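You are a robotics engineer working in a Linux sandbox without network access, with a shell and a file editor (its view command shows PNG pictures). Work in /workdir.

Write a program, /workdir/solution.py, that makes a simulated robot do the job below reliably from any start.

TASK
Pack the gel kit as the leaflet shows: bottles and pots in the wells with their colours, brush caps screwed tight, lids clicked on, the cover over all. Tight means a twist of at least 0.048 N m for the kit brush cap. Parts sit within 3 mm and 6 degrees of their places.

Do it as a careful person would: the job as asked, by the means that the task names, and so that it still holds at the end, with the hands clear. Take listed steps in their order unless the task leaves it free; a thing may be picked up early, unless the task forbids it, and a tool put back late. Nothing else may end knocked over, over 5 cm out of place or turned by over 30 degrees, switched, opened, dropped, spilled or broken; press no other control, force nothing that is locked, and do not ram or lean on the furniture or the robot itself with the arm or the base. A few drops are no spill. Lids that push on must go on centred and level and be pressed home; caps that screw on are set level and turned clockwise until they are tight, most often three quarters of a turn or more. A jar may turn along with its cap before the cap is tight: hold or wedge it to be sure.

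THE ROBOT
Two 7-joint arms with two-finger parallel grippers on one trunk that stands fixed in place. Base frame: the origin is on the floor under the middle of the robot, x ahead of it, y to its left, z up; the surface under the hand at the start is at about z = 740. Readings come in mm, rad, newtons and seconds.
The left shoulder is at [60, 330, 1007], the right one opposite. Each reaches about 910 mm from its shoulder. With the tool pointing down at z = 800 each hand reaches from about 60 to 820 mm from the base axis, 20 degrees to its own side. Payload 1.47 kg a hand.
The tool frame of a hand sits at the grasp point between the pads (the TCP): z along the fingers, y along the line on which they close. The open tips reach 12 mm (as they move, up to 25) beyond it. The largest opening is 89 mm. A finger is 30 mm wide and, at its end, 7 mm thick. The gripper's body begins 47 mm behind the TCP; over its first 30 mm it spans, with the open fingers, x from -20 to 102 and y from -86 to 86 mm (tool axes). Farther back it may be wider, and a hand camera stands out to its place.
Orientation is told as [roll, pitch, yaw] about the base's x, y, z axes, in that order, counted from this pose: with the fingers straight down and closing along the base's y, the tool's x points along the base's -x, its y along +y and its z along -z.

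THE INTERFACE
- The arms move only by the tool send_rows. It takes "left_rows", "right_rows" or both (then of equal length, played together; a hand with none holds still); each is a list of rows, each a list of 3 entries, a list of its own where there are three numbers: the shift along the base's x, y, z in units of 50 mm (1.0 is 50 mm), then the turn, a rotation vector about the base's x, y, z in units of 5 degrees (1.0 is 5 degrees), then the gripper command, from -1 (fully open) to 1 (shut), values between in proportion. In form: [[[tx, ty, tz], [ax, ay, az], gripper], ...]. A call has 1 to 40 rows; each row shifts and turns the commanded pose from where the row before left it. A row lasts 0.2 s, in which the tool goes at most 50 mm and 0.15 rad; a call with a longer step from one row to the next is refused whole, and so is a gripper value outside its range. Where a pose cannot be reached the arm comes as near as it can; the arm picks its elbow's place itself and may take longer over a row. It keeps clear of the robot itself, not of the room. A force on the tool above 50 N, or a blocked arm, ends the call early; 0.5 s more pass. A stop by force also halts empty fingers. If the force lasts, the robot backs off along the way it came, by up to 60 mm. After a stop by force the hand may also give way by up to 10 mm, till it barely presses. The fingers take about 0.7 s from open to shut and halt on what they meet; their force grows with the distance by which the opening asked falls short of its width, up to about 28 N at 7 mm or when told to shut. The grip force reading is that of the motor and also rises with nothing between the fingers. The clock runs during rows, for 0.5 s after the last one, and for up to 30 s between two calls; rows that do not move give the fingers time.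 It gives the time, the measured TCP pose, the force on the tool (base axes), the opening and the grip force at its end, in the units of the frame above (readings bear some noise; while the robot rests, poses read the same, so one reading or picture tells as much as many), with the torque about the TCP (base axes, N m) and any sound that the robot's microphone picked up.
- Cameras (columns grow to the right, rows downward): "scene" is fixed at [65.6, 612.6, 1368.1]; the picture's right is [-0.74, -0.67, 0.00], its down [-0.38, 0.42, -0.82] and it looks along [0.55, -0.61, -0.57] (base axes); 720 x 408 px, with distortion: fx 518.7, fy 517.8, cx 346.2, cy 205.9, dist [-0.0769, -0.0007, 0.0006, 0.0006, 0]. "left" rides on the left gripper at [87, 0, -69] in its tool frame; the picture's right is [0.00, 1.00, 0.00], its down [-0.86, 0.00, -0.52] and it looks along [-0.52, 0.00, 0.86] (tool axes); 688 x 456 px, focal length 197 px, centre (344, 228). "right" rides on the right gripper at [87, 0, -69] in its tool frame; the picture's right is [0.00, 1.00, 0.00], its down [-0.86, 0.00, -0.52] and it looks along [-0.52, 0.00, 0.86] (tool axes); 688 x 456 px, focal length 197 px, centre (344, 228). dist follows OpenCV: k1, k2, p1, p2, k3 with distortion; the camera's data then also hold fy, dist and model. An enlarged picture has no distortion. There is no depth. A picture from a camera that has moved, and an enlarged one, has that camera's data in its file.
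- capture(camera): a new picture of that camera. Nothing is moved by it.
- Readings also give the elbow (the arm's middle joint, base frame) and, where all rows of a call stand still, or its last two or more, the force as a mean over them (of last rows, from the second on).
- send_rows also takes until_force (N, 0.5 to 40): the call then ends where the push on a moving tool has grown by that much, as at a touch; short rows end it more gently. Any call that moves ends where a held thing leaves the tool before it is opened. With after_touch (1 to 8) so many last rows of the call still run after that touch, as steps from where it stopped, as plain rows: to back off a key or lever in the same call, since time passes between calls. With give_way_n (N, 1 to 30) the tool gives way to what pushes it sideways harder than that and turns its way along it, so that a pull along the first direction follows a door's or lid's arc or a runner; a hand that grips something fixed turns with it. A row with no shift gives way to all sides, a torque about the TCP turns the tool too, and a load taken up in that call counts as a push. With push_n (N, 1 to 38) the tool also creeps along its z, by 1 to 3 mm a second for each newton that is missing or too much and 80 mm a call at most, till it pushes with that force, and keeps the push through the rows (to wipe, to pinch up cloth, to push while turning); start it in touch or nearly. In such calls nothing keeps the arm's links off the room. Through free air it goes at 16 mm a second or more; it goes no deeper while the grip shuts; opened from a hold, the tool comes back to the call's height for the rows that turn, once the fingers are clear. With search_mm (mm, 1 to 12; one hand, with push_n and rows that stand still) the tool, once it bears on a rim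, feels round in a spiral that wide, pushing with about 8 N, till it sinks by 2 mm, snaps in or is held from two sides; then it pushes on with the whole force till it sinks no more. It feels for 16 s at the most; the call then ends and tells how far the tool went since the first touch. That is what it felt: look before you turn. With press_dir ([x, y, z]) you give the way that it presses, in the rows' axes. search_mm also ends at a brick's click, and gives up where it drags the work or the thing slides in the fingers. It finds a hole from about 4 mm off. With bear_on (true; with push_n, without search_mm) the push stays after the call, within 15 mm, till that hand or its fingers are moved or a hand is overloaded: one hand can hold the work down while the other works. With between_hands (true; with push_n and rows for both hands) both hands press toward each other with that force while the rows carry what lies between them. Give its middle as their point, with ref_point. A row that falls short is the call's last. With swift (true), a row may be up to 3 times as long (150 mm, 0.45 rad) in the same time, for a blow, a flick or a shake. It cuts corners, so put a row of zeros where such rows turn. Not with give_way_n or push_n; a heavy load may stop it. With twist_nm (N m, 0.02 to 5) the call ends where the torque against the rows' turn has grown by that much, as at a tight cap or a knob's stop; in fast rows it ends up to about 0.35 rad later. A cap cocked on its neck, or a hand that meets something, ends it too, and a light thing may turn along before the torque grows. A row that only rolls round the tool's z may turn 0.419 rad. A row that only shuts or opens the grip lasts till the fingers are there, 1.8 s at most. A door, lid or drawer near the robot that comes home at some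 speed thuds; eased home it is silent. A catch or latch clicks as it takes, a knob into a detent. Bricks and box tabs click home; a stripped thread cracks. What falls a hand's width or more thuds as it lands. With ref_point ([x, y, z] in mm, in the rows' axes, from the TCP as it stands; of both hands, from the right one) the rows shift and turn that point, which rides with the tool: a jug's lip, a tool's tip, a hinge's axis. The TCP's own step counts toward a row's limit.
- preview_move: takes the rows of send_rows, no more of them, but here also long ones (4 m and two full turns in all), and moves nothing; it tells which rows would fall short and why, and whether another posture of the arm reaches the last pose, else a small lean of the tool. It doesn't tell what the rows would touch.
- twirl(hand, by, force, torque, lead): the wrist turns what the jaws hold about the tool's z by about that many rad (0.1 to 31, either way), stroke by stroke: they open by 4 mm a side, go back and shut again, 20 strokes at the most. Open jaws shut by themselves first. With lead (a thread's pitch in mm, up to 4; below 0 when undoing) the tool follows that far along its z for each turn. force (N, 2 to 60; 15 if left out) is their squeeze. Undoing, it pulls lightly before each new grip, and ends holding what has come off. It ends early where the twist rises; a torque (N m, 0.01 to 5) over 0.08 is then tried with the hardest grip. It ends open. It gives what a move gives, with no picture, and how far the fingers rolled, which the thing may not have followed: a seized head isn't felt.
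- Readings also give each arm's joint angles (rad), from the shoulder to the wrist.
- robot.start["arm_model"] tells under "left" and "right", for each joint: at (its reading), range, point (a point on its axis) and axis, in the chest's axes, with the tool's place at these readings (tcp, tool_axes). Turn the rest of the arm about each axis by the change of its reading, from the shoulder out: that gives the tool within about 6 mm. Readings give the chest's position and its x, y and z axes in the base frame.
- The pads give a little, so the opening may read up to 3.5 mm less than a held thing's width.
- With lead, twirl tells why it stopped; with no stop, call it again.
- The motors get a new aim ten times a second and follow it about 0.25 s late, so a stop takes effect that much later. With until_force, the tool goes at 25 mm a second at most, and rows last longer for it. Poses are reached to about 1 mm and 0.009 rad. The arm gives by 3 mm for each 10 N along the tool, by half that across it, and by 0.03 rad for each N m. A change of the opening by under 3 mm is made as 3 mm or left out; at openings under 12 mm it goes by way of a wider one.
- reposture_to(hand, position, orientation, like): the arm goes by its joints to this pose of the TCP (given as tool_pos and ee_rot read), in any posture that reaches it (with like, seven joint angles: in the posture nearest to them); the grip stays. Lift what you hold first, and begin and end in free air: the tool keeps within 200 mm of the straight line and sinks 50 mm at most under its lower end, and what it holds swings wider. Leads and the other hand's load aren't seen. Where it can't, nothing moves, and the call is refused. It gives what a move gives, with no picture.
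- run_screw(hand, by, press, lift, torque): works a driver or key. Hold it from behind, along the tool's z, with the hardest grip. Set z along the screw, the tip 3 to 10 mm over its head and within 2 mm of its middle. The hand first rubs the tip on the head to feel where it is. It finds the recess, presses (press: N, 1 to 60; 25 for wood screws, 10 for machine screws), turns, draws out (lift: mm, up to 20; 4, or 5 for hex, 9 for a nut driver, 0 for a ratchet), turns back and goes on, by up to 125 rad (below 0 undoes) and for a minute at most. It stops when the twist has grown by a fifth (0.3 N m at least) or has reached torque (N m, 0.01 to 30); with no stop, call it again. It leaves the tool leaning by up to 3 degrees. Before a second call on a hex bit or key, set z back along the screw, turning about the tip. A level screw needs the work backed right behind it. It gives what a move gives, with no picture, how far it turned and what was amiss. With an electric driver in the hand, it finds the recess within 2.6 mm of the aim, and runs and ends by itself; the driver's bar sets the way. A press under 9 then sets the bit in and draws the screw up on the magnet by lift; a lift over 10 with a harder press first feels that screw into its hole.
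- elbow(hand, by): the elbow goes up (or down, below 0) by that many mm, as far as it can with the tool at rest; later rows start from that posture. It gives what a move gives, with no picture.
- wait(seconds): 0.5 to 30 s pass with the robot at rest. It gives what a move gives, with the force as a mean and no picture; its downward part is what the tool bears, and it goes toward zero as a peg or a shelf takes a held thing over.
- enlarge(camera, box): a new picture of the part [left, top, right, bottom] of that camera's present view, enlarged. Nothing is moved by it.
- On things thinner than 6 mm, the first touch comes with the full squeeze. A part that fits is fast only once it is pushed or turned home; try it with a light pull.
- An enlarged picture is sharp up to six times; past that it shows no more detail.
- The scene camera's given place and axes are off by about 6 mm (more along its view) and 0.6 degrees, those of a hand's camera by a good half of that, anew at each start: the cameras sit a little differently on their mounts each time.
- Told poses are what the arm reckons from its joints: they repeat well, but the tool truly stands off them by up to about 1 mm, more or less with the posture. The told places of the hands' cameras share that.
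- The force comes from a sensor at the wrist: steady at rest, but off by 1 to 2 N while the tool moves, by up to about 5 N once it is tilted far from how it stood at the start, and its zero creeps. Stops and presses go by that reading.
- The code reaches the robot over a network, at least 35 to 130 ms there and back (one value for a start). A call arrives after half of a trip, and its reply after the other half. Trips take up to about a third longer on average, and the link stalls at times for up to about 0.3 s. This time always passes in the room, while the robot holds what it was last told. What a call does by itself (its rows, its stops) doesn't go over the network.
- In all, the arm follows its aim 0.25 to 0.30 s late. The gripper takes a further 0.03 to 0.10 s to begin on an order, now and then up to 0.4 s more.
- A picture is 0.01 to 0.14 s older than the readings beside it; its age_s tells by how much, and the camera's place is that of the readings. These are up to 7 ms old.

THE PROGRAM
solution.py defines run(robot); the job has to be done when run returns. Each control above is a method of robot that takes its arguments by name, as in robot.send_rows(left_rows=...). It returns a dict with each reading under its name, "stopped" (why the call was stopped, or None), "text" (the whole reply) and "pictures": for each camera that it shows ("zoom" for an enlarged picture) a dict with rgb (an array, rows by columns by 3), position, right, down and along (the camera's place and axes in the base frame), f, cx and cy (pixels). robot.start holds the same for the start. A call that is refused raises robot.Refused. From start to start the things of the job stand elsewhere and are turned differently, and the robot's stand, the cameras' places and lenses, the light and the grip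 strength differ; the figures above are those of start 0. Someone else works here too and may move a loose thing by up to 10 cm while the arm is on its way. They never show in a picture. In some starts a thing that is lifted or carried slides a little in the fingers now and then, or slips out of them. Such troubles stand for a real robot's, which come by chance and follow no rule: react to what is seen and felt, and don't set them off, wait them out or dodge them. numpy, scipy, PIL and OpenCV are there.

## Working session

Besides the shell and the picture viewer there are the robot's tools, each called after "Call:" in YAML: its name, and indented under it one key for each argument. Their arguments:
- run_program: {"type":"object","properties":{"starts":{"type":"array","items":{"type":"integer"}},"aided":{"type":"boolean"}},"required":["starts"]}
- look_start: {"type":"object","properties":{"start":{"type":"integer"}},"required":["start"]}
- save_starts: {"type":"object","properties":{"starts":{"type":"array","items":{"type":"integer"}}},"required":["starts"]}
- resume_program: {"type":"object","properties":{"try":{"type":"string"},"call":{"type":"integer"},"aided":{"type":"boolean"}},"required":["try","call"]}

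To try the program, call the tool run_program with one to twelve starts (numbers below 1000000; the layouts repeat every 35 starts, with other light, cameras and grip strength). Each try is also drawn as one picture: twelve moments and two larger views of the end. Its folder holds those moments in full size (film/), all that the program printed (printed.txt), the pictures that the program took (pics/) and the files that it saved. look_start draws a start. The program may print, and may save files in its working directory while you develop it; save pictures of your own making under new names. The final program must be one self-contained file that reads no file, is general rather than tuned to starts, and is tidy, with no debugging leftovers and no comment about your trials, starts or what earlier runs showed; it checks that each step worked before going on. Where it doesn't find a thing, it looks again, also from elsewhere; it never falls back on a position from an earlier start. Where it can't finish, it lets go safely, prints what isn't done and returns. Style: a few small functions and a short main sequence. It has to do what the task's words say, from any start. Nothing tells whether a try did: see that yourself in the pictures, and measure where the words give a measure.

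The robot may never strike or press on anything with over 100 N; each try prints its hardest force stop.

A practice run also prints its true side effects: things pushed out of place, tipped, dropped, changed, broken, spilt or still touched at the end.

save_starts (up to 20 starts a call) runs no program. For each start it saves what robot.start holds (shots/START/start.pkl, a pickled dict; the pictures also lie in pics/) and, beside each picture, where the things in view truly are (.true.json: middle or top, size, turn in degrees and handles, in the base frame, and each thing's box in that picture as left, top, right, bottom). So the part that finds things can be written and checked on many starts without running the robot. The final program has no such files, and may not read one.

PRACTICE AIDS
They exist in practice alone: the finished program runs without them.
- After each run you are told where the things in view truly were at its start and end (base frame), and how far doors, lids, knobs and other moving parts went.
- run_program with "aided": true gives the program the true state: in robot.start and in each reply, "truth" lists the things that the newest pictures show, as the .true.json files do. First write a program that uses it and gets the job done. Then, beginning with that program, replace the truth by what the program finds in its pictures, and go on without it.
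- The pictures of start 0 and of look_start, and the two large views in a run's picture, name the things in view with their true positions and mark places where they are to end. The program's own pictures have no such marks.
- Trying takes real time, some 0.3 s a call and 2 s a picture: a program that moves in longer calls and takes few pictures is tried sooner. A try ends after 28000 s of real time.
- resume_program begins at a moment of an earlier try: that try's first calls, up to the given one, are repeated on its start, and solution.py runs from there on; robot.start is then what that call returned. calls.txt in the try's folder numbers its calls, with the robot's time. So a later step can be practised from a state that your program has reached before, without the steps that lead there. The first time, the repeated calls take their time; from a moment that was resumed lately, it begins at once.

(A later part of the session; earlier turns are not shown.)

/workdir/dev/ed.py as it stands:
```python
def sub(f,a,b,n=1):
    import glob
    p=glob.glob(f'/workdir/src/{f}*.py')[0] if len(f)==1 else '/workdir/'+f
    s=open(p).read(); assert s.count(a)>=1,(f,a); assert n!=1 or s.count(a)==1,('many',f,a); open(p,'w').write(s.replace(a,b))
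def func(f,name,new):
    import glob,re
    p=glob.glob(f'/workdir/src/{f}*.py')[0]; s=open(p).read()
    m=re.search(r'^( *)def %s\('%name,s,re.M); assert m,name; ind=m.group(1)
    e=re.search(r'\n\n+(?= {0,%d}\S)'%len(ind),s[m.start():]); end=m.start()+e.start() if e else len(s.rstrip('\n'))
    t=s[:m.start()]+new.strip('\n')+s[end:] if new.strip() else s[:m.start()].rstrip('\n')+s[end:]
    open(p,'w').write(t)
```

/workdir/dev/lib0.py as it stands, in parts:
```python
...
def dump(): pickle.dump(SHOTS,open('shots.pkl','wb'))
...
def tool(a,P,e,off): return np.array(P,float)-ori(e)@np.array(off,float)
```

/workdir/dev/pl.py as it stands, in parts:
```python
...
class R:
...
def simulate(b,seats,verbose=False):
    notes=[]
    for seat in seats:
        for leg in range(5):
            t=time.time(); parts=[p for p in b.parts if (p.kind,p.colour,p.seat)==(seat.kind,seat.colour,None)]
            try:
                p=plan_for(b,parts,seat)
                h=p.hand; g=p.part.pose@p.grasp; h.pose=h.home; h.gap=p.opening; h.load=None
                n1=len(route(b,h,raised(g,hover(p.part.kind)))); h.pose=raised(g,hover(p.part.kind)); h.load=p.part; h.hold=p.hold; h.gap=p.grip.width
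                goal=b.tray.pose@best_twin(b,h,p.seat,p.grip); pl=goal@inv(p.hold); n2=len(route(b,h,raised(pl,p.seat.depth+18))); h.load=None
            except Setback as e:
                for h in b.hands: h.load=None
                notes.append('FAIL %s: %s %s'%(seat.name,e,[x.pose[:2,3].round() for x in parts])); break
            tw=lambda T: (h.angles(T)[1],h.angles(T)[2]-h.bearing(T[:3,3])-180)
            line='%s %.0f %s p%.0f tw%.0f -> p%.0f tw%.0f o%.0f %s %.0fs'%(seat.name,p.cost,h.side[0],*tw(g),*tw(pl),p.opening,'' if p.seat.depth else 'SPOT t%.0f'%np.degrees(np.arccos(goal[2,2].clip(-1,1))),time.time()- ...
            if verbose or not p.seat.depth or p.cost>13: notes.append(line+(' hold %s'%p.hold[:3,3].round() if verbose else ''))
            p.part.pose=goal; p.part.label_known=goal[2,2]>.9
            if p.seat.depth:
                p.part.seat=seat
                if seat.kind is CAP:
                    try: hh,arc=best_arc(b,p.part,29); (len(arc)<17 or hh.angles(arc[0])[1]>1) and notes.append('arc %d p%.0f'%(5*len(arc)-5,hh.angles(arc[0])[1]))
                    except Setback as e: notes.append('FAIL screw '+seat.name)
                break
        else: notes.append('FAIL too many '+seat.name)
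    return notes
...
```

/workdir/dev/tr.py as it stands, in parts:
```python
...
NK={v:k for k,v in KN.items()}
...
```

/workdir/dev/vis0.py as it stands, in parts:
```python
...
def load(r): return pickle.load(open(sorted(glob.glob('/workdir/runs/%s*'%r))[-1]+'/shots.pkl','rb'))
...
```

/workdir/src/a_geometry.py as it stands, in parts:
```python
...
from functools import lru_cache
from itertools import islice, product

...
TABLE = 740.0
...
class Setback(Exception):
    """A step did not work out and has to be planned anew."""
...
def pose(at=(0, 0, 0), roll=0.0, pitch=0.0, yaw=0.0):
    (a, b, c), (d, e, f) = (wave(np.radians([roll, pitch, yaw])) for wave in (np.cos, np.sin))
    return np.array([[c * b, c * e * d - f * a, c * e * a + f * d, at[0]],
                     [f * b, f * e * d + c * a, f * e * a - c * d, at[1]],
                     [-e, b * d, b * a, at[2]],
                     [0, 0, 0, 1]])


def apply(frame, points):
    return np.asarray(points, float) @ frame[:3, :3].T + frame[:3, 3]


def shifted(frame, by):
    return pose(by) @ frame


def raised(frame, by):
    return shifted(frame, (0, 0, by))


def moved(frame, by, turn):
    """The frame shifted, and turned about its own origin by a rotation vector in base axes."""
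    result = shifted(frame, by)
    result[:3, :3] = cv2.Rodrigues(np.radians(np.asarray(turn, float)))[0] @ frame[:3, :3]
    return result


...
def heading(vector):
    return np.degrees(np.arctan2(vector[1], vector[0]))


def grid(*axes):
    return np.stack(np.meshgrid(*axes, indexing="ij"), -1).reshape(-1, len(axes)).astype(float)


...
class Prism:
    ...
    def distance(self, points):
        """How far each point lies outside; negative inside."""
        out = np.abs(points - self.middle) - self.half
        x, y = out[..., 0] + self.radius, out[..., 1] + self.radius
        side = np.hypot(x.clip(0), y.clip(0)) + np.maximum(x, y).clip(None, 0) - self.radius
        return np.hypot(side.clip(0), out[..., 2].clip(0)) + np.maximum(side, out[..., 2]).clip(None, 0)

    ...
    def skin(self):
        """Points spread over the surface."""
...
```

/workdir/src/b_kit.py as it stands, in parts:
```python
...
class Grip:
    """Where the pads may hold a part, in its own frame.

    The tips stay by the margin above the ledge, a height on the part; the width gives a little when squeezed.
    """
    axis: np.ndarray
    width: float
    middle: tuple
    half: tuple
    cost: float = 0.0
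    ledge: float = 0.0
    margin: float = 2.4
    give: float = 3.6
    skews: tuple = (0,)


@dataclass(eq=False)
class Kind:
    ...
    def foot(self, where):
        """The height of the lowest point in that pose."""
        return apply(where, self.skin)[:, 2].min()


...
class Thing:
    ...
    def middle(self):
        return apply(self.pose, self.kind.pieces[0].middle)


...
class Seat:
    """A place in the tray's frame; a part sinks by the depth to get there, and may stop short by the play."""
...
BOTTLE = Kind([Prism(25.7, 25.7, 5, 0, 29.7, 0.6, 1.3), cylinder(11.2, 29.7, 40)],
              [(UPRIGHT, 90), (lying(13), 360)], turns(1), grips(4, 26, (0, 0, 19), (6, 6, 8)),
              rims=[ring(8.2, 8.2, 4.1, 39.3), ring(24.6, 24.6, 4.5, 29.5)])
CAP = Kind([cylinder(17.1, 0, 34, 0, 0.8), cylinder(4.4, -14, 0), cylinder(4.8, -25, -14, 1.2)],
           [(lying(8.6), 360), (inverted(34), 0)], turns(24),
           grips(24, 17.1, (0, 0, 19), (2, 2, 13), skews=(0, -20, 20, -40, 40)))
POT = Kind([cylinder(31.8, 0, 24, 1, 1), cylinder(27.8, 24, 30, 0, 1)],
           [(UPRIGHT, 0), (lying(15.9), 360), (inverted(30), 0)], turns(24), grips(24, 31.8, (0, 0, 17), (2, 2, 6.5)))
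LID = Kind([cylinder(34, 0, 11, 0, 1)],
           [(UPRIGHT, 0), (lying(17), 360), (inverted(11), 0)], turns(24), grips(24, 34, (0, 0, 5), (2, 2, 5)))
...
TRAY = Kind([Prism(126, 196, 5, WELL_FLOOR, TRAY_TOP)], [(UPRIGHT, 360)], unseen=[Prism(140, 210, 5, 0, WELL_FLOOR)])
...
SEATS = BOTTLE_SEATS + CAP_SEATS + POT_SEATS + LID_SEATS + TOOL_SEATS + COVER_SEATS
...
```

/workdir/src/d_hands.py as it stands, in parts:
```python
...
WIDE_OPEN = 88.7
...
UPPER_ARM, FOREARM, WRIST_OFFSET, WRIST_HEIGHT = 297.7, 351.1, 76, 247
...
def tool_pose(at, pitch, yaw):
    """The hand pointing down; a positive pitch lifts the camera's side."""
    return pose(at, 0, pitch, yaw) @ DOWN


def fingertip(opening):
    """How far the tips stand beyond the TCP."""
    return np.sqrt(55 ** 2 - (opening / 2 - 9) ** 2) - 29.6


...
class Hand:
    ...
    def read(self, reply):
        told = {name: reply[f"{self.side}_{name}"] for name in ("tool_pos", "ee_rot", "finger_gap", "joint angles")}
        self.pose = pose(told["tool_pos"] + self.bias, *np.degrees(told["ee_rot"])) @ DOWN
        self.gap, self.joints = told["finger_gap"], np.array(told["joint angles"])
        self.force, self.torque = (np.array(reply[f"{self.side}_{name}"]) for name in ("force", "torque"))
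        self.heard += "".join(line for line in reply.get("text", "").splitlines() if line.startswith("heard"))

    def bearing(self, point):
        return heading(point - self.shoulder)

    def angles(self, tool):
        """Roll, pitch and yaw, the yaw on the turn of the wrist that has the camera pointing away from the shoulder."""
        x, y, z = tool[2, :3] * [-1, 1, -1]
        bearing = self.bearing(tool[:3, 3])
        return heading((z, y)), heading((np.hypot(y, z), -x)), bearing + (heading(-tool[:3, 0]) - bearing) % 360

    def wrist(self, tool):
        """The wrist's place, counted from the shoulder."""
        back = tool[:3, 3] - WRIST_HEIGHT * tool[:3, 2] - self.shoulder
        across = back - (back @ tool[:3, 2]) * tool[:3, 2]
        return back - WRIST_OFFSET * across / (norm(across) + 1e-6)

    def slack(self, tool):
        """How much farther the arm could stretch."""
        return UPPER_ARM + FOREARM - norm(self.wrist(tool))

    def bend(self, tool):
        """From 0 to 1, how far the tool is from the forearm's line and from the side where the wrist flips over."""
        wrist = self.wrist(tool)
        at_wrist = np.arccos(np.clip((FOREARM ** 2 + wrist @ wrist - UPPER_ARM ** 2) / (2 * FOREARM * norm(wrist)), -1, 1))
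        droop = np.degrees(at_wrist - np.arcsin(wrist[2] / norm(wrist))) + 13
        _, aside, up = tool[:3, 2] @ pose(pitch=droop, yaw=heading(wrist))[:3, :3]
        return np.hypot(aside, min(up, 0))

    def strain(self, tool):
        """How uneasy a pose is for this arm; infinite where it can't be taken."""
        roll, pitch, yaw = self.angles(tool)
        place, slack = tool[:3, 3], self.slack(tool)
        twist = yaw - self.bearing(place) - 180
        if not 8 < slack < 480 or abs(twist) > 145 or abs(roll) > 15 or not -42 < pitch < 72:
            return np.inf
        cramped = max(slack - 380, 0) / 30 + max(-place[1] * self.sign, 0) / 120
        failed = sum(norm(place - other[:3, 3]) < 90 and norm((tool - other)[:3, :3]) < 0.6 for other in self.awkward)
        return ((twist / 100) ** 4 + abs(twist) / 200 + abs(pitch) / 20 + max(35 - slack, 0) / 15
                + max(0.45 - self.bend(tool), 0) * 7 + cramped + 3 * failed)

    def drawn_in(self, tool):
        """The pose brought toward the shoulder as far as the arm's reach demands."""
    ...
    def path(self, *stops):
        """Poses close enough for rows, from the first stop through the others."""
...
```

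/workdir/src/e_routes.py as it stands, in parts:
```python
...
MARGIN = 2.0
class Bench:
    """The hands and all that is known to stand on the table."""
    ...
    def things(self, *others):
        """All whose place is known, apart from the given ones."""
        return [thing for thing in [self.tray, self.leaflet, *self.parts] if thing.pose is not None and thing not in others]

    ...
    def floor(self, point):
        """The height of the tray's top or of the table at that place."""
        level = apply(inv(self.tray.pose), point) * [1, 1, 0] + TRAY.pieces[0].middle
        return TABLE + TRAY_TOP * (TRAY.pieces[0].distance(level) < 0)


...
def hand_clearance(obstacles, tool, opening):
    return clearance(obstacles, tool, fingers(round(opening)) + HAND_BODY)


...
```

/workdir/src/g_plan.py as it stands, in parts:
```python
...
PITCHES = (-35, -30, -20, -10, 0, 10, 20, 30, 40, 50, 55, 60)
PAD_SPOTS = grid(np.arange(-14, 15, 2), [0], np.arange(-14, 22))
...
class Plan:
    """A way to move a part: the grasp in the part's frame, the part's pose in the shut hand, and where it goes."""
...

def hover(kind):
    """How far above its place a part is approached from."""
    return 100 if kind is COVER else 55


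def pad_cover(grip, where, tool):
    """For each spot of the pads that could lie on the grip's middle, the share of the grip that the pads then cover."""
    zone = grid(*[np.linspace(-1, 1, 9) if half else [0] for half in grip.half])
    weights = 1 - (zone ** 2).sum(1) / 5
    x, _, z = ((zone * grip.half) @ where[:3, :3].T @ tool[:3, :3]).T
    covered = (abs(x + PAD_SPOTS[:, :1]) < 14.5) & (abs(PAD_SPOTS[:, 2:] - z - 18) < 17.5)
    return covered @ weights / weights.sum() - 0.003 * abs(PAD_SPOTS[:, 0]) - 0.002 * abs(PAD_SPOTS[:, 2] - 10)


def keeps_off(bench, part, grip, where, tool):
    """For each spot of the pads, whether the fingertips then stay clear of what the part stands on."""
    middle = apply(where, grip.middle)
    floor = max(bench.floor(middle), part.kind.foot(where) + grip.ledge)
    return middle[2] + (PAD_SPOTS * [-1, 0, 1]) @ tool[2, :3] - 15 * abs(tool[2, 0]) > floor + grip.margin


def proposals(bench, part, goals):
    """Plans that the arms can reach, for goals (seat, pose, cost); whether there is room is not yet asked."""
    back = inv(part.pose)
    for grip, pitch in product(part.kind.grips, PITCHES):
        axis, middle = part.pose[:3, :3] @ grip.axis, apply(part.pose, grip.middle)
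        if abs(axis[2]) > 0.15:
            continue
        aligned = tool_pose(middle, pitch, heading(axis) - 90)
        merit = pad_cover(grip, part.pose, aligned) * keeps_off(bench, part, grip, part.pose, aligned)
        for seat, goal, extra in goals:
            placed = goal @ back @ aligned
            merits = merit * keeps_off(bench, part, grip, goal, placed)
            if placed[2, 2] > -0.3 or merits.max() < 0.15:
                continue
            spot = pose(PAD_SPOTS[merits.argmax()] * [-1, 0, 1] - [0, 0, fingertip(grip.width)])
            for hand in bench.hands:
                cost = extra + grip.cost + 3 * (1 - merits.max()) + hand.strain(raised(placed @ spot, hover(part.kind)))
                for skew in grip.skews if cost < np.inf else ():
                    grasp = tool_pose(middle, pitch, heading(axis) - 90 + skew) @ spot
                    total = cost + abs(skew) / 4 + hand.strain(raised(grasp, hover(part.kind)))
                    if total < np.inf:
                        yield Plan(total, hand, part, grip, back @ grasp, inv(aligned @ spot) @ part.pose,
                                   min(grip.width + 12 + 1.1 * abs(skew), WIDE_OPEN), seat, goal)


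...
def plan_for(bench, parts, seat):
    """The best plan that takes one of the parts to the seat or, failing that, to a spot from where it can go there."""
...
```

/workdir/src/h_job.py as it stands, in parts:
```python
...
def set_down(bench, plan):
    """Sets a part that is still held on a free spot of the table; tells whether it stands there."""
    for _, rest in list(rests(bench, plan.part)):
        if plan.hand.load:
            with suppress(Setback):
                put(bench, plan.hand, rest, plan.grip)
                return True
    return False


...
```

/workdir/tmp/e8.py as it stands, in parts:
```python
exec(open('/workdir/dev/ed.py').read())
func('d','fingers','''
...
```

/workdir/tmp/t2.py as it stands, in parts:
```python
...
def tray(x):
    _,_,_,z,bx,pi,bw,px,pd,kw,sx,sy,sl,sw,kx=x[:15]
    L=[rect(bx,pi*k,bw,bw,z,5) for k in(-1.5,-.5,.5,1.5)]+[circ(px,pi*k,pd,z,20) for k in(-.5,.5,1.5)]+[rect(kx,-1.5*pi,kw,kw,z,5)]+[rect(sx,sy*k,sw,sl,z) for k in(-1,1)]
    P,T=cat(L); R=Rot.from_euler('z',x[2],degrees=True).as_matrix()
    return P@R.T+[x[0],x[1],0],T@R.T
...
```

View /workdir/tmp/a.png

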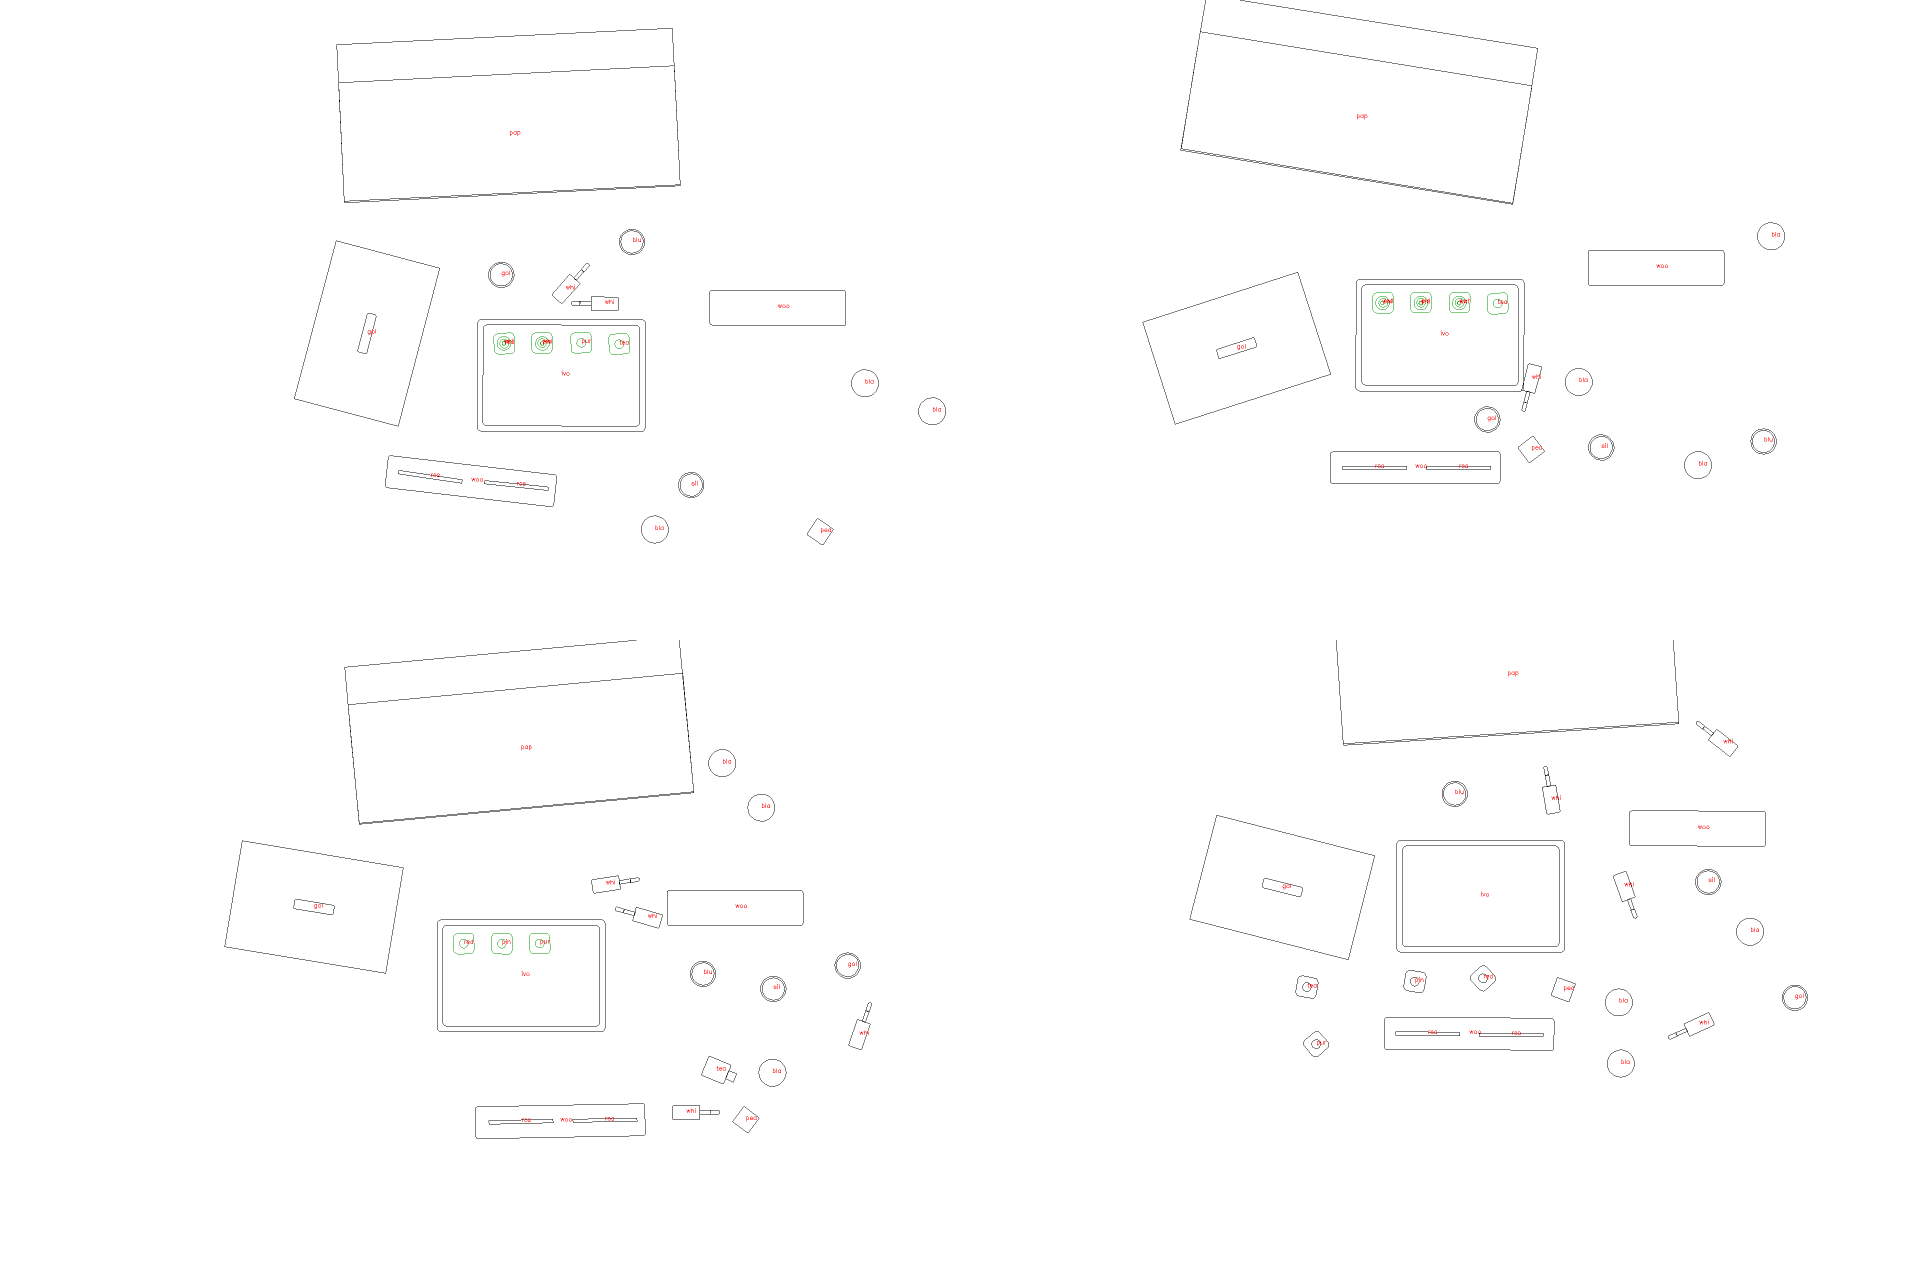

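```bash
cd /workdir; cat > tmp/lay.py <<'E'
exec(open('/workdir/dev/pl.py').read())
L=pickle.load(open('/workdir/tmp/layouts.pkl','rb')) if os.path.exists('/workdir/tmp/layouts.pkl') else {}
for d in sorted(glob.glob('/workdir/runs/0*')):
    n=os.path.basename(d)
    try:
        t=pickle.load(open(d+'/trace.pkl','rb')); e=[e for e in t['events'] if e['tag']=='identify'][0]
        if len(e['things'])==22 and not e.get('done'): L[int(n.split('start')[1])%35]=e['things']
    except Exception as x: pass
pickle.dump(L,open('/workdir/tmp/layouts.pkl','wb')); print(sorted(L))
E
python tmp/lay.py
```

```text
[0, 1, 4, 5, 6, 7, 8, 10, 11, 17]
```

```bash
cd /workdir; sed -i "s/len(e\['things'\])==22/sum(x[1]!='wood' for x in e['things'])==20/" tmp/lay.py; python tmp/lay.py; python - <<'E'
import pickle
L=pickle.load(open('/workdir/tmp/layouts.pkl','rb'))
for k,v in sorted(L.items()): print(k,[x[0] for x in v if x[1]=='wood'],v[0][2][:2,3].round())
E
grep -h -A22 "^first_survey" runs/022_start3/log.txt | cut -c1-150
```

```text
[0, 1, 4, 5, 6, 7, 8, 10, 11, 17]
0 ['rest', 'rack'] [630.   0.]
1 ['rest', 'rack'] [628.   1.]
4 ['rest', 'rack'] [630.   1.]
5 ['rest', 'rack'] [ 581. -102.]
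6 ['rest', 'rack'] [631.  -0.]
7 ['rest', 'rack'] [630. -49.]
8 ['rest', 'rack'] [730. -51.]
10 ['rest', 'rack'] [479. 150.]
11 ['rest', 'rack'] [581.  99.]
17 ['rest', 'rack'] [ 430. -100.]
first_survey missing ['white cap', 'silver pot', 'rose board']
    0.70 gold cover (755.8 391.5 740.0) y175.4 t0.0 | truth clear kit cover err (-0.2 -1.5 -0.0) yaw 176.0 tilt 0
    0.45 pink bottle (570.7 311.2 740.0) y42.5 t0.0 | truth pink kit bottle err (-0.3 -1.8 0.0) yaw 42.0 tilt 0
    0.44 purple bottle (844.2 229.7 740.0) y93.0 t0.0 | truth purple kit bottle err (-0.8 -2.3 -0.0) yaw -175.0 tilt 0
    0.35 white cap (830.4 -29.8 748.6) y-143.5 t90.0 | truth kit brush cap err (1.8 0.4 -0.3) yaw -54.0 tilt 90
    0.35 black lid (519.7 -152.3 740.0) y-0.5 t0.0 | no truth near
    0.31 black lid (611.7 -307.0 740.0) y-0.0 t0.0 | no truth near
    0.31 black lid (831.3 -245.5 740.0) y1.4 t0.0 | truth pot lid err (1.3 -0.5 0.5) yaw -70.0 tilt 0
    0.31 gold pot (636.9 -436.5 740.0) y0.0 t0.0 | truth gold glitter pot err (-3.1 -1.5 -0.0) yaw -167.0 tilt 0
    0.30 wood rest (765.0 -269.9 740.0) y88.4 t0.0 | no truth near
    0.30 peach block (682.4 -186.7 767.3) y1.7 t0.0 | truth buffing block err (-1.6 -1.7 -0.7) yaw 93.0 tilt 0
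    0.30 blue pot (669.5 -244.0 740.0) y0.2 t0.0 | truth blue glitter pot err (-1.5 -1.0 -0.0) yaw 39.0 tilt 0
    0.28 wood rack (516.7 28.3 740.0) y89.4 t0.0 | no truth near
    0.28 white cap (527.2 -290.9 748.6) y-103.9 t90.0 | truth kit brush cap err (1.2 1.7 -0.3) yaw 166.0 tilt 90
    0.26 red bottle (458.8 102.4 740.0) y22.8 t0.0 | truth red kit bottle err (2.8 0.4 -0.0) yaw 27.0 tilt 0
    0.26 teal bottle (780.0 50.6 740.0) y73.2 t0.0 | truth teal kit bottle err (-1.0 -1.4 -0.0) yaw 164.0 tilt 0
    0.25 white cap (604.5 -220.7 748.6) y-131.6 t90.0 | truth kit brush cap err (0.5 0.9 -0.3) yaw 139.0 tilt 90
    0.20 rose board (513.6 82.7 757.0) y0.1 t90.0 | truth mini emery board err (-1.4 0.7 -0.0) yaw -90.0 tilt 0
  #68 t112 r 9 (299.4 -450.6 1019.2) (0.0 19.9 179.6) F (-0.1 -1.0 0.1) T (0.140 -0.020 0.050) gap 88.8 q (18 68 -44)
survey 
  #70 t117 l 17 (505.9 101.4 1076.2) (-0.3 10.0 152.5) F (0.3 -0.1 0.1) T (0.030 0.060 0.010) gap 88.8 q (-4 68 3)
  #71 view l (505.94 100.45 1076.80) (-0.2 10.0 152.6) bend 0.93 slack 162
  #73 t119 l 8 (671.8 94.0 1075.5) (0.1 10.0 158.5) F (0.0 -0.2 0.5) T (0.040 0.020 0.000) gap 88.8 q (25 82 -12)
```

```bash
cd /workdir; cat > dev/mc.py <<'E'
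# Monte Carlo of dropped parts: mc.py N seed [kinds]
exec(open('/workdir/dev/pl.py').read())
L=pickle.load(open('/workdir/tmp/layouts.pkl','rb'))
def layout(k):
    b=Bench(R()); th=[Thing(NK[k_],c,T.copy(),None,k_=='bottle') for k_,c,T,sn in L[k]]
    b.tray.pose,b.leaflet.pose=th[0].pose,th[1].pose; b.parts=th[2:]; return b
def gap(b,p):
    P=apply(p.pose,p.kind.skin)
    return min(min(pc.distance(apply(inv(t.pose),P)).min() for pc in t.kind.pieces+t.kind.unseen) for t in b.things(p) if not(t.kind is TRAY and p.kind.foot(p.pose)>TABLE+20))
def case(seed,kinds=None):
    rng=np.random.default_rng(seed); k=rng.choice(sorted(L)); b=layout(k)
    seats=[i for i,s in enumerate(SEATS[:-1]) if not kinds or KN[s.kind] in kinds]; i=rng.choice(seats)
    for s in SEATS[:i+1]:
        c=[p for p in b.parts if (p.kind,p.colour,p.seat)==(s.kind,s.colour,None)]; p=c[rng.integers(len(c))]
        if s is not SEATS[i]: p.seat,p.pose=s,b.tray.pose@s.pose
    home=p.middle; to=(b.tray.pose@s.pose)[:3,3]-home; to[2]=0
    while True:
        at=home+to*min(rng.exponential(50)/norm(to),1)+rng.normal(0,20,3); st=[x for x,_ in p.kind.stances if p.kind.foot(x)<1]
        j=rng.integers(len(st)) if p.kind is not CAP else 0
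        if p.kind is LID and j==1: continue
        mid=apply(st[j],p.kind.pieces[0].middle)*[1,1,0]
        p.pose=pose((*at[:2],b.floor(at)),yaw=rng.uniform(0,360))@pose(-mid)@st[j]; p.label_known=False
        if gap(b,p)>0: break
    if p.kind in(CAP,POT) and abs(p.pose[2,2])<.1 and b.floor(at)==TABLE:
        way=np.cross(p.pose[:3,2],[0,0,1])*rng.choice([-1,1])
        for _ in range(int(rng.uniform(0,60))):
            old=p.pose; p.pose=shifted(old,way)
            if gap(b,p)<0.2: p.pose=old; break
    if p.kind is BOTTLE and j==0: p.label_known=True
    for q in list(b.parts):
        if q is not p and (q.kind,q.colour,q.seat)==(p.kind,p.colour,None): q.colour='x'
    return k,b,s,p,j
if sys.argv[0].endswith('mc.py'):
    n,s0=int(sys.argv[1]),int(sys.argv[2]); tot=Counter(); bad=Counter(); t0=time.time()
    for seed in (range(s0,s0+n) if 'SEEDS' not in os.environ else map(int,os.environ['SEEDS'].split())):
        k,b,s,p,j=case(seed,sys.argv[3:]); rel=apply(inv(b.tray.pose),p.middle).round(); ab=p.middle.round(); y=heading(p.pose[:,2]) if abs(p.pose[2,2])<.5 else heading(p.pose[:,0])
        notes=simulate(b,[s]); key=KN[s.kind],j; tot[key]+=1
        if any('FAIL' in x for x in notes): bad[key]+=1; print(seed,'L',k,key,'rel',rel,'abs',ab[:2],'y%.0f'%y,'legs',len(notes),notes[-1][:60],flush=True)
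    print({k:(bad[k],v) for k,v in sorted(tot.items())},'%.0fs'%(time.time()-t0))
E
(timeout 560 python dev/mc.py 110 0 > tmp/mc0.txt 2>&1 &) ; timeout 560 python dev/mc.py 110 1000 > tmp/mc1.txt 2>&1; sleep 15; cat tmp/mc0.txt tmp/mc1.txt
```

```text
4 L 10 ('block', np.int64(1)) rel [ -10. -124.   12.] abs [469.  26.] y-164 legs 1 FAIL buffing block: no part for it is in sight and in reach 
9 L 6 ('board', np.int64(0)) rel [-20.  46.  40.] abs [611.  46.] y-96 legs 1 FAIL left emery board: no part for it is in sight and in rea
13 L 11 ('board', np.int64(1)) rel [-86. 107.   2.] abs [495. 207.] y-97 legs 6 FAIL too many left emery board
1000 L 4 ('pot', np.int64(1)) rel [-131. -335.   16.] abs [ 496. -333.] y-89 legs 1 FAIL gold pot: no part for it is in sight and in reach [arra
1001 L 17 ('pot', np.int64(1)) rel [192. -12.  16.] abs [ 621. -111.] y91 legs 1 FAIL blue pot: no part for it is in sight and in reach [arra
1002 L 8 ('cap', 0) rel [122. -84.   9.] abs [ 851. -135.] y120 legs 1 FAIL cap on the purple bottle: no part for it is in sight an
1004 L 10 ('bottle', np.int64(1)) rel [-167.  117.   13.] abs [312. 268.] y45 legs 6 FAIL too many red bottle
1007 L 0 ('bottle', np.int64(1)) rel [-124.  156.   13.] abs [507. 157.] y175 legs 1 FAIL pink bottle: no part for it is in sight and in reach [a
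1012 L 10 ('cap', 0) rel [  52. -121.    9.] abs [531.  29.] y-152 legs 1 FAIL cap on the pink bottle: no part for it is in sight and 
1014 L 7 ('cap', 0) rel [  48. -116.    9.] abs [ 678. -166.] y-172 legs 1 FAIL cap on the teal bottle: no part for it is in sight and 
1016 L 8 ('bottle', np.int64(0)) rel [-74. 148.  15.] abs [656.  97.] y4 legs 1 FAIL teal bottle: no part for it is in sight and in reach [a
1026 L 8 ('bottle', np.int64(1)) rel [-148.  192.   13.] abs [582. 141.] y156 legs 1 FAIL purple bottle: no part for it is in sight and in reach 
1032 L 6 ('board', np.int64(1)) rel [-98.  14.   2.] abs [533.  14.] y-98 legs 1 FAIL left emery board: no part for it is in sight and in rea
1039 L 7 ('board', np.int64(1)) rel [-54.  58.  29.] abs [577.   9.] y-20 legs 1 FAIL left emery board: no part for it is in sight and in rea
1049 L 17 ('cap', 0) rel [ 259. -224.    9.] abs [ 689. -323.] y165 legs 1 FAIL cap on the red bottle: no part for it is in sight and i
```

```bash
cd /workdir; pkill -f mc.py; cat > tmp/prof.py <<'E'
sys_argv=1
exec(open('/workdir/dev/mc.py').read())
import cProfile,pstats
pr=cProfile.Profile()
for seed in (1012,1000,1004):
    k,b,s,p,j=case(seed); t=time.time(); pr.enable()
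    try: plan_for(b,[p],s)
    except Setback: pass
    pr.disable(); print(seed,time.time()-t)
pstats.Stats(pr).sort_stats('cumtime').print_stats(16)
E
python tmp/prof.py | cut -c1-140 | grep -v "^$" | head -30
```

```text
1012 38.52213716506958
1000 25.30778932571411
1004 1.4095406532287598
         33494143 function calls (33472159 primitive calls) in 65.190 seconds
   Ordered by: cumulative time
   List reduced from 173 to 16 due to restriction <16>
   ncalls  tottime  percall  cumtime  percall filename:lineno(function)
        3    0.001    0.000   65.238   21.746 /workdir/src/g_plan.py:138(plan_for)
      139    0.166    0.001   64.814    0.466 /workdir/src/g_plan.py:73(best_plan)
      241    0.053    0.000   55.643    0.231 {built-in method builtins.sorted}
    76759    3.170    0.000   55.575    0.001 /workdir/src/g_plan.py:44(proposals)
      281    0.005    0.000   50.456    0.180 /workdir/src/g_plan.py:122(direct_plan)
        3    0.003    0.001   50.315   16.772 /workdir/src/g_plan.py:128(detours)
   254712    3.111    0.000   17.729    0.000 /workdir/src/g_plan.py:37(keeps_off)
   253372    0.977    0.000   16.151    0.000 /workdir/src/d_hands.py:81(strain)
   276696    8.778    0.000   13.460    0.000 /workdir/src/a_geometry.py:111(distance)
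     7032    8.384    0.001   11.238    0.002 /workdir/src/g_plan.py:28(pad_cover)
   254712    1.303    0.000   11.130    0.000 /workdir/src/e_routes.py:30(floor)
    24057    0.036    0.000    8.887    0.000 /workdir/src/g_plan.py:77(crowding)
     1832    0.011    0.000    8.779    0.005 /workdir/src/e_routes.py:43(hand_clearance)
     1832    0.357    0.000    8.733    0.005 /workdir/src/e_routes.py:36(clearance)
228943/206959    0.065    0.000    7.761    0.000 {built-in method builtins.min}
    23816    0.060    0.000    7.701    0.000 /workdir/src/e_routes.py:39(<genexpr>)
```

```bash
cd /workdir; mkdir -p tmp/src_023; cp src/*.py tmp/src_023/; cat > tmp/e1.py <<'E'
exec(open('/workdir/dev/ed.py').read())
func('d','bearing','''
    def bearing(self, point):
        return heading((point - self.shoulder).T)
''')
func('d','angles','''
    def angles(self, tool):
        """Roll, pitch and yaw, the yaw on the turn of the wrist that has the camera pointing away from the shoulder."""
        x, y, z = (tool[..., 2, :3] * [-1, 1, -1]).T
        bearing = self.bearing(tool[..., :3, 3])
        return heading((z, y)), heading((np.hypot(y, z), -x)), bearing + (heading(-tool[..., :3, 0].T) - bearing) % 360
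''')
func('d','wrist','''
    def wrist(self, tool):
        """The wrist's place, counted from the shoulder."""
        along = tool[..., :3, 2]
        back = tool[..., :3, 3] - WRIST_HEIGHT * along - self.shoulder
        across = back - (back * along).sum(-1, keepdims=True) * along
        return back - WRIST_OFFSET * across / (norm(across, axis=-1, keepdims=True) + 1e-6)
''')
func('d','slack','''
    def slack(self, tool):
        """How much farther the arm could stretch."""
        return UPPER_ARM + FOREARM - norm(self.wrist(tool), axis=-1)
''')
func('d','bend','''
    def bend(self, tool):
        """From 0 to 1, how far the tool is from the forearm's line and from the side where the wrist flips over."""
        wrist, (x, y, z) = self.wrist(tool).T, tool[..., :3, 2].T
        span, yaw = norm(wrist, axis=0), np.radians(heading(wrist))
        at_wrist = np.arccos(np.clip((FOREARM ** 2 + span ** 2 - UPPER_ARM ** 2) / (2 * FOREARM * span), -1, 1))
        droop = at_wrist - np.arcsin(wrist[2] / span) + np.radians(13)
        ahead, aside = x * np.cos(yaw) + y * np.sin(yaw), y * np.cos(yaw) - x * np.sin(yaw)
        return np.hypot(aside, np.minimum(ahead * np.sin(droop) + z * np.cos(droop), 0))
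''')
func('d','strain','''
    def strain(self, tool):
        """How uneasy a pose, or each of a stack of poses, is for this arm; infinite where it can't be taken."""
        roll, pitch, yaw = self.angles(tool)
        place, slack = tool[..., :3, 3], self.slack(tool)
        twist = yaw - self.bearing(place) - 180
        possible = (8 < slack) & (slack < 480) & (abs(twist) < 145) & (abs(roll) < 15) & (-42 < pitch) & (pitch < 72)
        tight = [(slack - 380) / 30, (35 - slack) / 15, -place[..., 1] * self.sign / 120, (0.45 - self.bend(tool)) * 7]
        failed = sum((norm(place - other[:3, 3], axis=-1) < 90) & (norm((tool - other)[..., :3, :3], axis=(-2, -1)) < 0.6)
                     for other in self.awkward)
        ease = (twist / 100) ** 4 + abs(twist) / 200 + abs(pitch) / 20 + np.maximum(tight, 0).sum(0) + 3 * failed
        return ease + np.where(possible, 0, np.inf)
''')
sub('b','''    The tips stay by the margin above the ledge, a height on the part; the width gives a little when squeezed.
''','''    The tips stay by the margin above the ledge, a height on the part; the width gives a little when squeezed.
    The fingers open by the spare width, and the part sits at least so far aside from the pads' middle.
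''')
sub('b','''    skews: tuple = (0,)
''','''    skews: tuple = (0,)
    spare: float = 12.0
    aside: float = 0.0
''')
sub('b','''        """The height of the lowest point in that pose."""
        return apply(where, self.skin)[:, 2].min()''','''        """The height of the lowest point in that pose."""
        return (where[..., 2, :3] @ self.skin.T).min(-1) + where[..., 2, 3]''')
sub('e','''        level = apply(inv(self.tray.pose), point) * [1, 1, 0]''','''        level = apply(inv(self.tray.pose), point) * [1, 1, 0]''')
s=open('/workdir/src/g_plan.py').read()
s=s[:s.index('def pad_cover')]+'''def pad_cover(grip, where, tool):
    """For each spot of the pads that could lie on the grip's middle, the share of the grip that the pads then cover."""
    zone = grid(*[np.linspace(-1, 1, 9 if half > 3 else 3) if half else [0] for half in grip.half])
    weights = 1 - (zone ** 2).sum(1) / 5
    x, _, z = ((zone * grip.half) @ where[:3, :3].T @ tool[:3, :3]).T
    across, _, deep = PAD_SPOTS.T
    covered = (abs(x + across[:, None]) < 14.5) & (abs(deep[:, None] - z - 18) < 17.5)
    share = covered @ weights / weights.sum() - 0.003 * abs(across) - 0.002 * abs(deep - 10)
    return share * (across * grip.aside >= grip.aside ** 2)


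def keeps_off(bench, kind, grip, places, tools):
    """For each pose and each spot of the pads, whether the fingertips stay clear of what the part stands on."""
    middles, ups = tools[:, :3, 3], tools[:, 2, :3]
    floors = np.maximum(bench.floor(middles), kind.foot(places) + grip.ledge)
    return ups @ (PAD_SPOTS * [-1, 0, 1]).T > (floors + grip.margin + 15 * abs(ups[:, 0]) - middles[:, 2])[:, None]


def proposals(bench, part, goals, choices):
    """Plans that the arms can reach, for goals (seat, pose, cost) and the chosen grips; room is not yet asked for."""
    kind, back = part.kind, inv(part.pose)
    places, extras = (np.array([goal[column] for goal in goals]) for column in (1, 2))
    for grip in [grip for grip in choices if abs(part.pose[2, :3] @ grip.axis) < 0.15]:
        axis, middle = part.pose[:3, :3] @ grip.axis, apply(part.pose, grip.middle)
        for pitch in PITCHES:
            level = tool_pose(middle, pitch, heading(axis) - 90)
            aligned = moved(level, (0, 0, 0), np.degrees(np.cross(level[:3, 1], axis)))
            placed = places @ back @ aligned
            able = np.flatnonzero((placed[:, 2, 2] < -0.3) & (abs(placed[:, 2, 1]) < 0.2))
            merits = (pad_cover(grip, part.pose, aligned) * keeps_off(bench, kind, grip, part.pose[None], aligned[None])
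                      * keeps_off(bench, kind, grip, places[able], placed[able]))
            spots = np.tile(pose(), (len(able), 1, 1))
            spots[:, :3, 3] = PAD_SPOTS[merits.argmax(1)] * [-1, 0, 1] - [0, 0, fingertip(grip.width)]
            costs = extras[able] + grip.cost + np.where(merits.max(1) > 0.15, 3 * (1 - merits.max(1)), np.inf)
            holds = inv(back @ aligned @ spots)
            for hand, skew in product(bench.hands, grip.skews if len(able) else ()):
                grasps = moved(aligned, (0, 0, 0), (0, 0, skew)) @ spots
                totals = costs + abs(skew) / 4 + sum(hand.strain(raised(tools, hover(kind)))
                                                     for tools in (grasps, placed[able] @ spots))
                opening = min(grip.width + grip.spare + 1.1 * abs(skew), WIDE_OPEN)
                yield from (Plan(totals[row], hand, part, grip, back @ grasps[row], holds[row], opening, *goals[able[row]][:2])
                            for row in np.flatnonzero(totals < np.inf))


def released(grip):
    return min(grip.width + 9, WIDE_OPEN)


def best_plan(bench, part, goals, ignore=None, choices=None):
    """The cheapest plan that has room at both ends; its cost is infinite if there is none."""
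    obstacles, best, known = bench.obstacles(part, ignore), Plan(np.inf), {}

    def crowding(tool, opening):
        key = tool.round(1).tobytes(), opening
        if key not in known:
            room = hand_clearance(obstacles, tool, opening)
            known[key] = max(8 - room, 0) / 3 if room > MARGIN else np.inf
        return known[key]

    for plan in sorted(proposals(bench, part, goals, choices or part.kind.grips) if goals else (), key=price):
        if plan.cost >= best.cost:
            break
        plan.cost += crowding(part.pose @ plan.grasp, plan.opening)
        if plan.cost < best.cost:
            plan.cost += crowding(plan.goal @ inv(plan.hold), released(plan.grip))
            best = min(best, plan, key=price)
    return best


def seat_goals(bench, seats, cost=0):
    return [(seat, bench.tray.pose @ seat.pose @ twin, cost) for seat in seats for twin in seat.kind.twins]


def free_spots(bench, part, count=4):
    """Clear places on the table, among the other things and near the robot, where the part can be set down."""
    others = np.array([thing.middle[:2] for thing in bench.things(bench.leaflet)], "f4")
    hull, obstacles = cv2.convexHull(others), bench.obstacles(part)[:, :2]
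    size = norm(part.kind.skin[:, :2], axis=1).max()

    def drawback(spot):
        room = norm(obstacles - spot, axis=1).min() - size
        outside = max(-cv2.pointPolygonTest(hull, tuple(spot), True), 0)
        return norm((spot - [450, 0]) * [1, 0.4]) + 8 * outside + 4 * max(75 - room, 0) if room > 35 else np.inf

    chosen = []
    for cost, *spot in sorted((drawback(spot), *spot) for spot in grid(np.arange(300, 750, 25), np.arange(-450, 451, 25))):
        if cost < np.inf and len(chosen) < count and all(norm(other - spot) > 90 for other in chosen):
            chosen.append(np.array(spot))
    return chosen


def rests(bench, part):
    """Ways to set the part down, as seats; one list for each free spot."""
    stances = [(stance, span) for stance, span in part.kind.stances if part.kind.foot(stance) < 1]
    places = [pose(yaw=yaw) @ pose(apply(stance, part.kind.pieces[0].middle) * [-1, -1, 0]) @ stance
              for stance, span in stances for yaw in range(0, 360 if span else 1, 30)]
    return [[Seat("", part.kind, part.colour, inv(bench.tray.pose) @ pose((*spot, TABLE)) @ place, 0) for place in places]
            for spot in free_spots(bench, part)]


def direct_plan(bench, part, seat, ignore=None):
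    if part.kind is BOTTLE and not part.label_known:
        return Plan(np.inf)
    return best_plan(bench, part, seat_goals(bench, [seat]), ignore)


def detours(bench, part, seat):
    """Goals on free spots, each with the cost of going on from there to the seat in one move or in two."""
    goals = []
    for spot in rests(bench, part):
        there = {rest: replace(part, pose=bench.tray.pose @ rest.pose) for rest in spot}
        onward = {rest: 20 if part.kind is BOTTLE and not part.label_known and rest.pose[2, 2] > 0.9
                  else direct_plan(bench, there[rest], seat, part).cost + 2 for rest in spot}
        near = [goal for rest in spot if onward[rest] < np.inf for goal in seat_goals(bench, [rest], onward[rest])]
        goals += near + [goal for rest in spot if onward[rest] == np.inf
                         for goal in seat_goals(bench, [rest], best_plan(bench, there[rest], near, part).cost + 8)]
    return goals


def makeshifts(kind):
    """Grips for tight places: by the ends, with the pads' edges and with the fingers barely open."""
    low, high = kind.skin[:, 2].min(), kind.skin[:, 2].max()
    ends = [Grip(np.array([0, 0, side]), high - low, (0, 0, (low + high) / 2), (3, 3, 0), 3, give=7) for side in (1, -1)]
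    return [replace(grip, aside=aside, spare=spare, cost=grip.cost + abs(aside) / 4 + (12 - spare) / 3)
            for grip, aside, spare in product(kind.grips + ends, (0, -10, 10), (12, 5))]


def shift_plan(bench, part, ignore=None):
    """The cheapest plan that gets the part to a free spot, any way up."""
    goals = seat_goals(bench, sum(rests(bench, part)[:2], []))
    plan = best_plan(bench, part, goals, ignore)
    return plan if plan.hand else best_plan(bench, part, goals, ignore, makeshifts(part.kind))


def ways_out(bench, part):
    """Plans for a part that is hemmed in: to get it out, or else a loose neighbour that is in the way."""
    yield shift_plan(bench, part)
    loose = [other for other in bench.parts if other is not part and other.kind.grips and not other.seat]
    for other in sorted(loose, key=lambda other: norm(other.middle - part.middle) - other.kind.size)[:3]:
        if shift_plan(bench, part, other).hand:
            yield shift_plan(bench, other)


def plan_for(bench, parts, seat):
    """The best plan that takes one of the parts to the seat or, failing that, prepares for it."""
    plans = [Plan(np.inf)] + [direct_plan(bench, part, seat) for part in parts]
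    if parts and min(plans, key=price).cost > 14:
        goals = detours(bench, parts[0], seat)
        plans += [best_plan(bench, part, goals) for part in parts]
    for plan in chain([min(plans, key=price)], *(ways_out(bench, part) for part in parts)):
        if plan.hand:
            return plan
    raise Setback("no part for it is in sight and in reach")
'''
s=s.replace('''def hover(kind):''','''def price(plan):
    return plan.cost


def hover(kind):''')
open('/workdir/src/g_plan.py','w').write(s)
sub('a','from itertools import islice, product','from itertools import chain, islice, product')
sub('h','for _, rest in list(rests(bench, plan.part)):','for rest in chain(*rests(bench, plan.part)):')
sub('dev/pl.py',"""            p.part.pose=goal; p.part.label_known=goal[2,2]>.9""","""            p.part.pose=goal; p.part.label_known=goal[2,2]>.9
            if p.part not in parts: notes.append('neighbour')""")
sub('dev/pl.py',"'' if p.seat.depth else 'SPOT t","'' if p.seat.depth else ('' if p.grip in p.part.kind.grips else 'MAKESHIFT w%.0f a%.0f s%.0f '%(p.grip.width,p.grip.aside,p.grip.spare))+'SPOT t")
sub('dev/mc.py',"""    while True:
        at=home+to*min(rng.exponential(50)/norm(to),1)+rng.normal(0,20,3);""","""    for tries in range(999):
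        at=home+to*min(rng.exponential(50)/norm(to),1)+rng.normal(0,20+tries,3);""")
sub('dev/mc.py',"key=KN[s.kind],j; tot[key]+=1","key=KN[s.kind],int(j); tot[key]+=1; tot['makeshift',0]+=any('MAKES' in x for x in notes); tot['neighbour',0]+='neighbour' in notes; 'V' in os.environ and print(seed,*notes,sep='\\n   ')")
E
python tmp/e1.py; V=1 SEEDS="4 9 13 1000 1001 1002 1004 1007 1012 1014 1016 1026 1032 1039 1049" timeout 560 python dev/mc.py 1 0
```

```text
4
   buffing block 8 l p-0 tw-37 -> p0 tw2 o67 MAKESHIFT w55 a-10 s12 SPOT t90 20s
9
   FAIL left emery board: no part for it is in sight and in reach [array([612.,  46.])]
9 L 6 ('board', 0) rel [-18.  46.  40.] abs [612.  46.] y-96 legs 1 FAIL left emery board: no part for it is in sight and in rea
13
   left emery board 41 l p-0 tw30 -> p-0 tw39 o89 SPOT t0 14s
   left emery board 23 r p60 tw-49 -> p-30 tw5 o89 SPOT t90 15s
1000
   gold pot 6 r p-0 tw2 -> p-0 tw-16 o42 MAKESHIFT w30 a0 s12 SPOT t90 13s
   gold pot 20 l p-0 tw-35 -> p-0 tw-15 o44 SPOT t90 12s
   gold pot 12 l p-30 tw-15 -> p60 tw31 o44 SPOT t0 11s
1001
   blue pot 6 r p20 tw-20 -> p5 tw-3 o42 MAKESHIFT w30 a0 s12 SPOT t90 14s
   blue pot 23 l p-0 tw-28 -> p-0 tw3 o44 SPOT t90 13s
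   blue pot 15 r p-30 tw116 -> p60 tw43 o44 SPOT t0 13s
1002
   cap on the purple bottle 31 r p30 tw-35 -> p30 tw-92 o73 SPOT t90 12s
   arc 80 p15
1004
   red bottle 41 r p-0 tw-22 -> p-0 tw-11 o38 SPOT t90 6s
   red bottle 28 r p-30 tw-11 -> p60 tw51 o38 SPOT t0 6s
1007
   pink bottle 5 l p-0 tw16 -> p-0 tw-1 o31 MAKESHIFT w26 a0 s5 SPOT t90 8s
   pink bottle 30 r p55 tw-83 -> p-35 tw-23 o38 SPOT t0 7s
1012
   cap on the pink bottle 8 l p20 tw-30 -> p5 tw19 o71 MAKESHIFT w59 a0 s12 SPOT t90 16s
1014
   cap on the teal bottle 6 r p-0 tw-96 -> p-0 tw44 o71 MAKESHIFT w59 a0 s12 SPOT t90 14s
1016
   teal bottle 9 r p10 tw60 -> p10 tw-3 o38 MAKESHIFT w26 a10 s12 SPOT t0 15s
1026
   purple bottle 6 l p-0 tw-4 -> p-0 tw-7 o38 MAKESHIFT w26 a10 s12 SPOT t90 7s
   purple bottle 29 r p60 tw-74 -> p-30 tw6 o38 SPOT t0 6s
1032
   left emery board 39 r p-0 tw-44 -> p-0 tw27 o89 SPOT t0 15s
   left emery board 22 r p60 tw27 -> p-30 tw-46 o89 SPOT t90 15s
1039
1049
   FAIL cap on the red bottle: no part for it is in sight and in reach [array([ 706., -328.])]
1049 L 17 ('cap', 0) rel [ 259. -224.    9.] abs [ 689. -323.] y165 legs 1 FAIL cap on the red bottle: no part for it is in sight and i
{('block', 1): (0, 1), ('board', 0): (1, 2), ('board', 1): (0, 2), ('bottle', 0): (0, 1), ('bottle', 1): (0, 3), ('cap', 0): (1, 4), ('makeshift', 0): (0, 8), ('neighbour', 0): (0, 0), ('pot', 1): (0, 2)} 316s
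```

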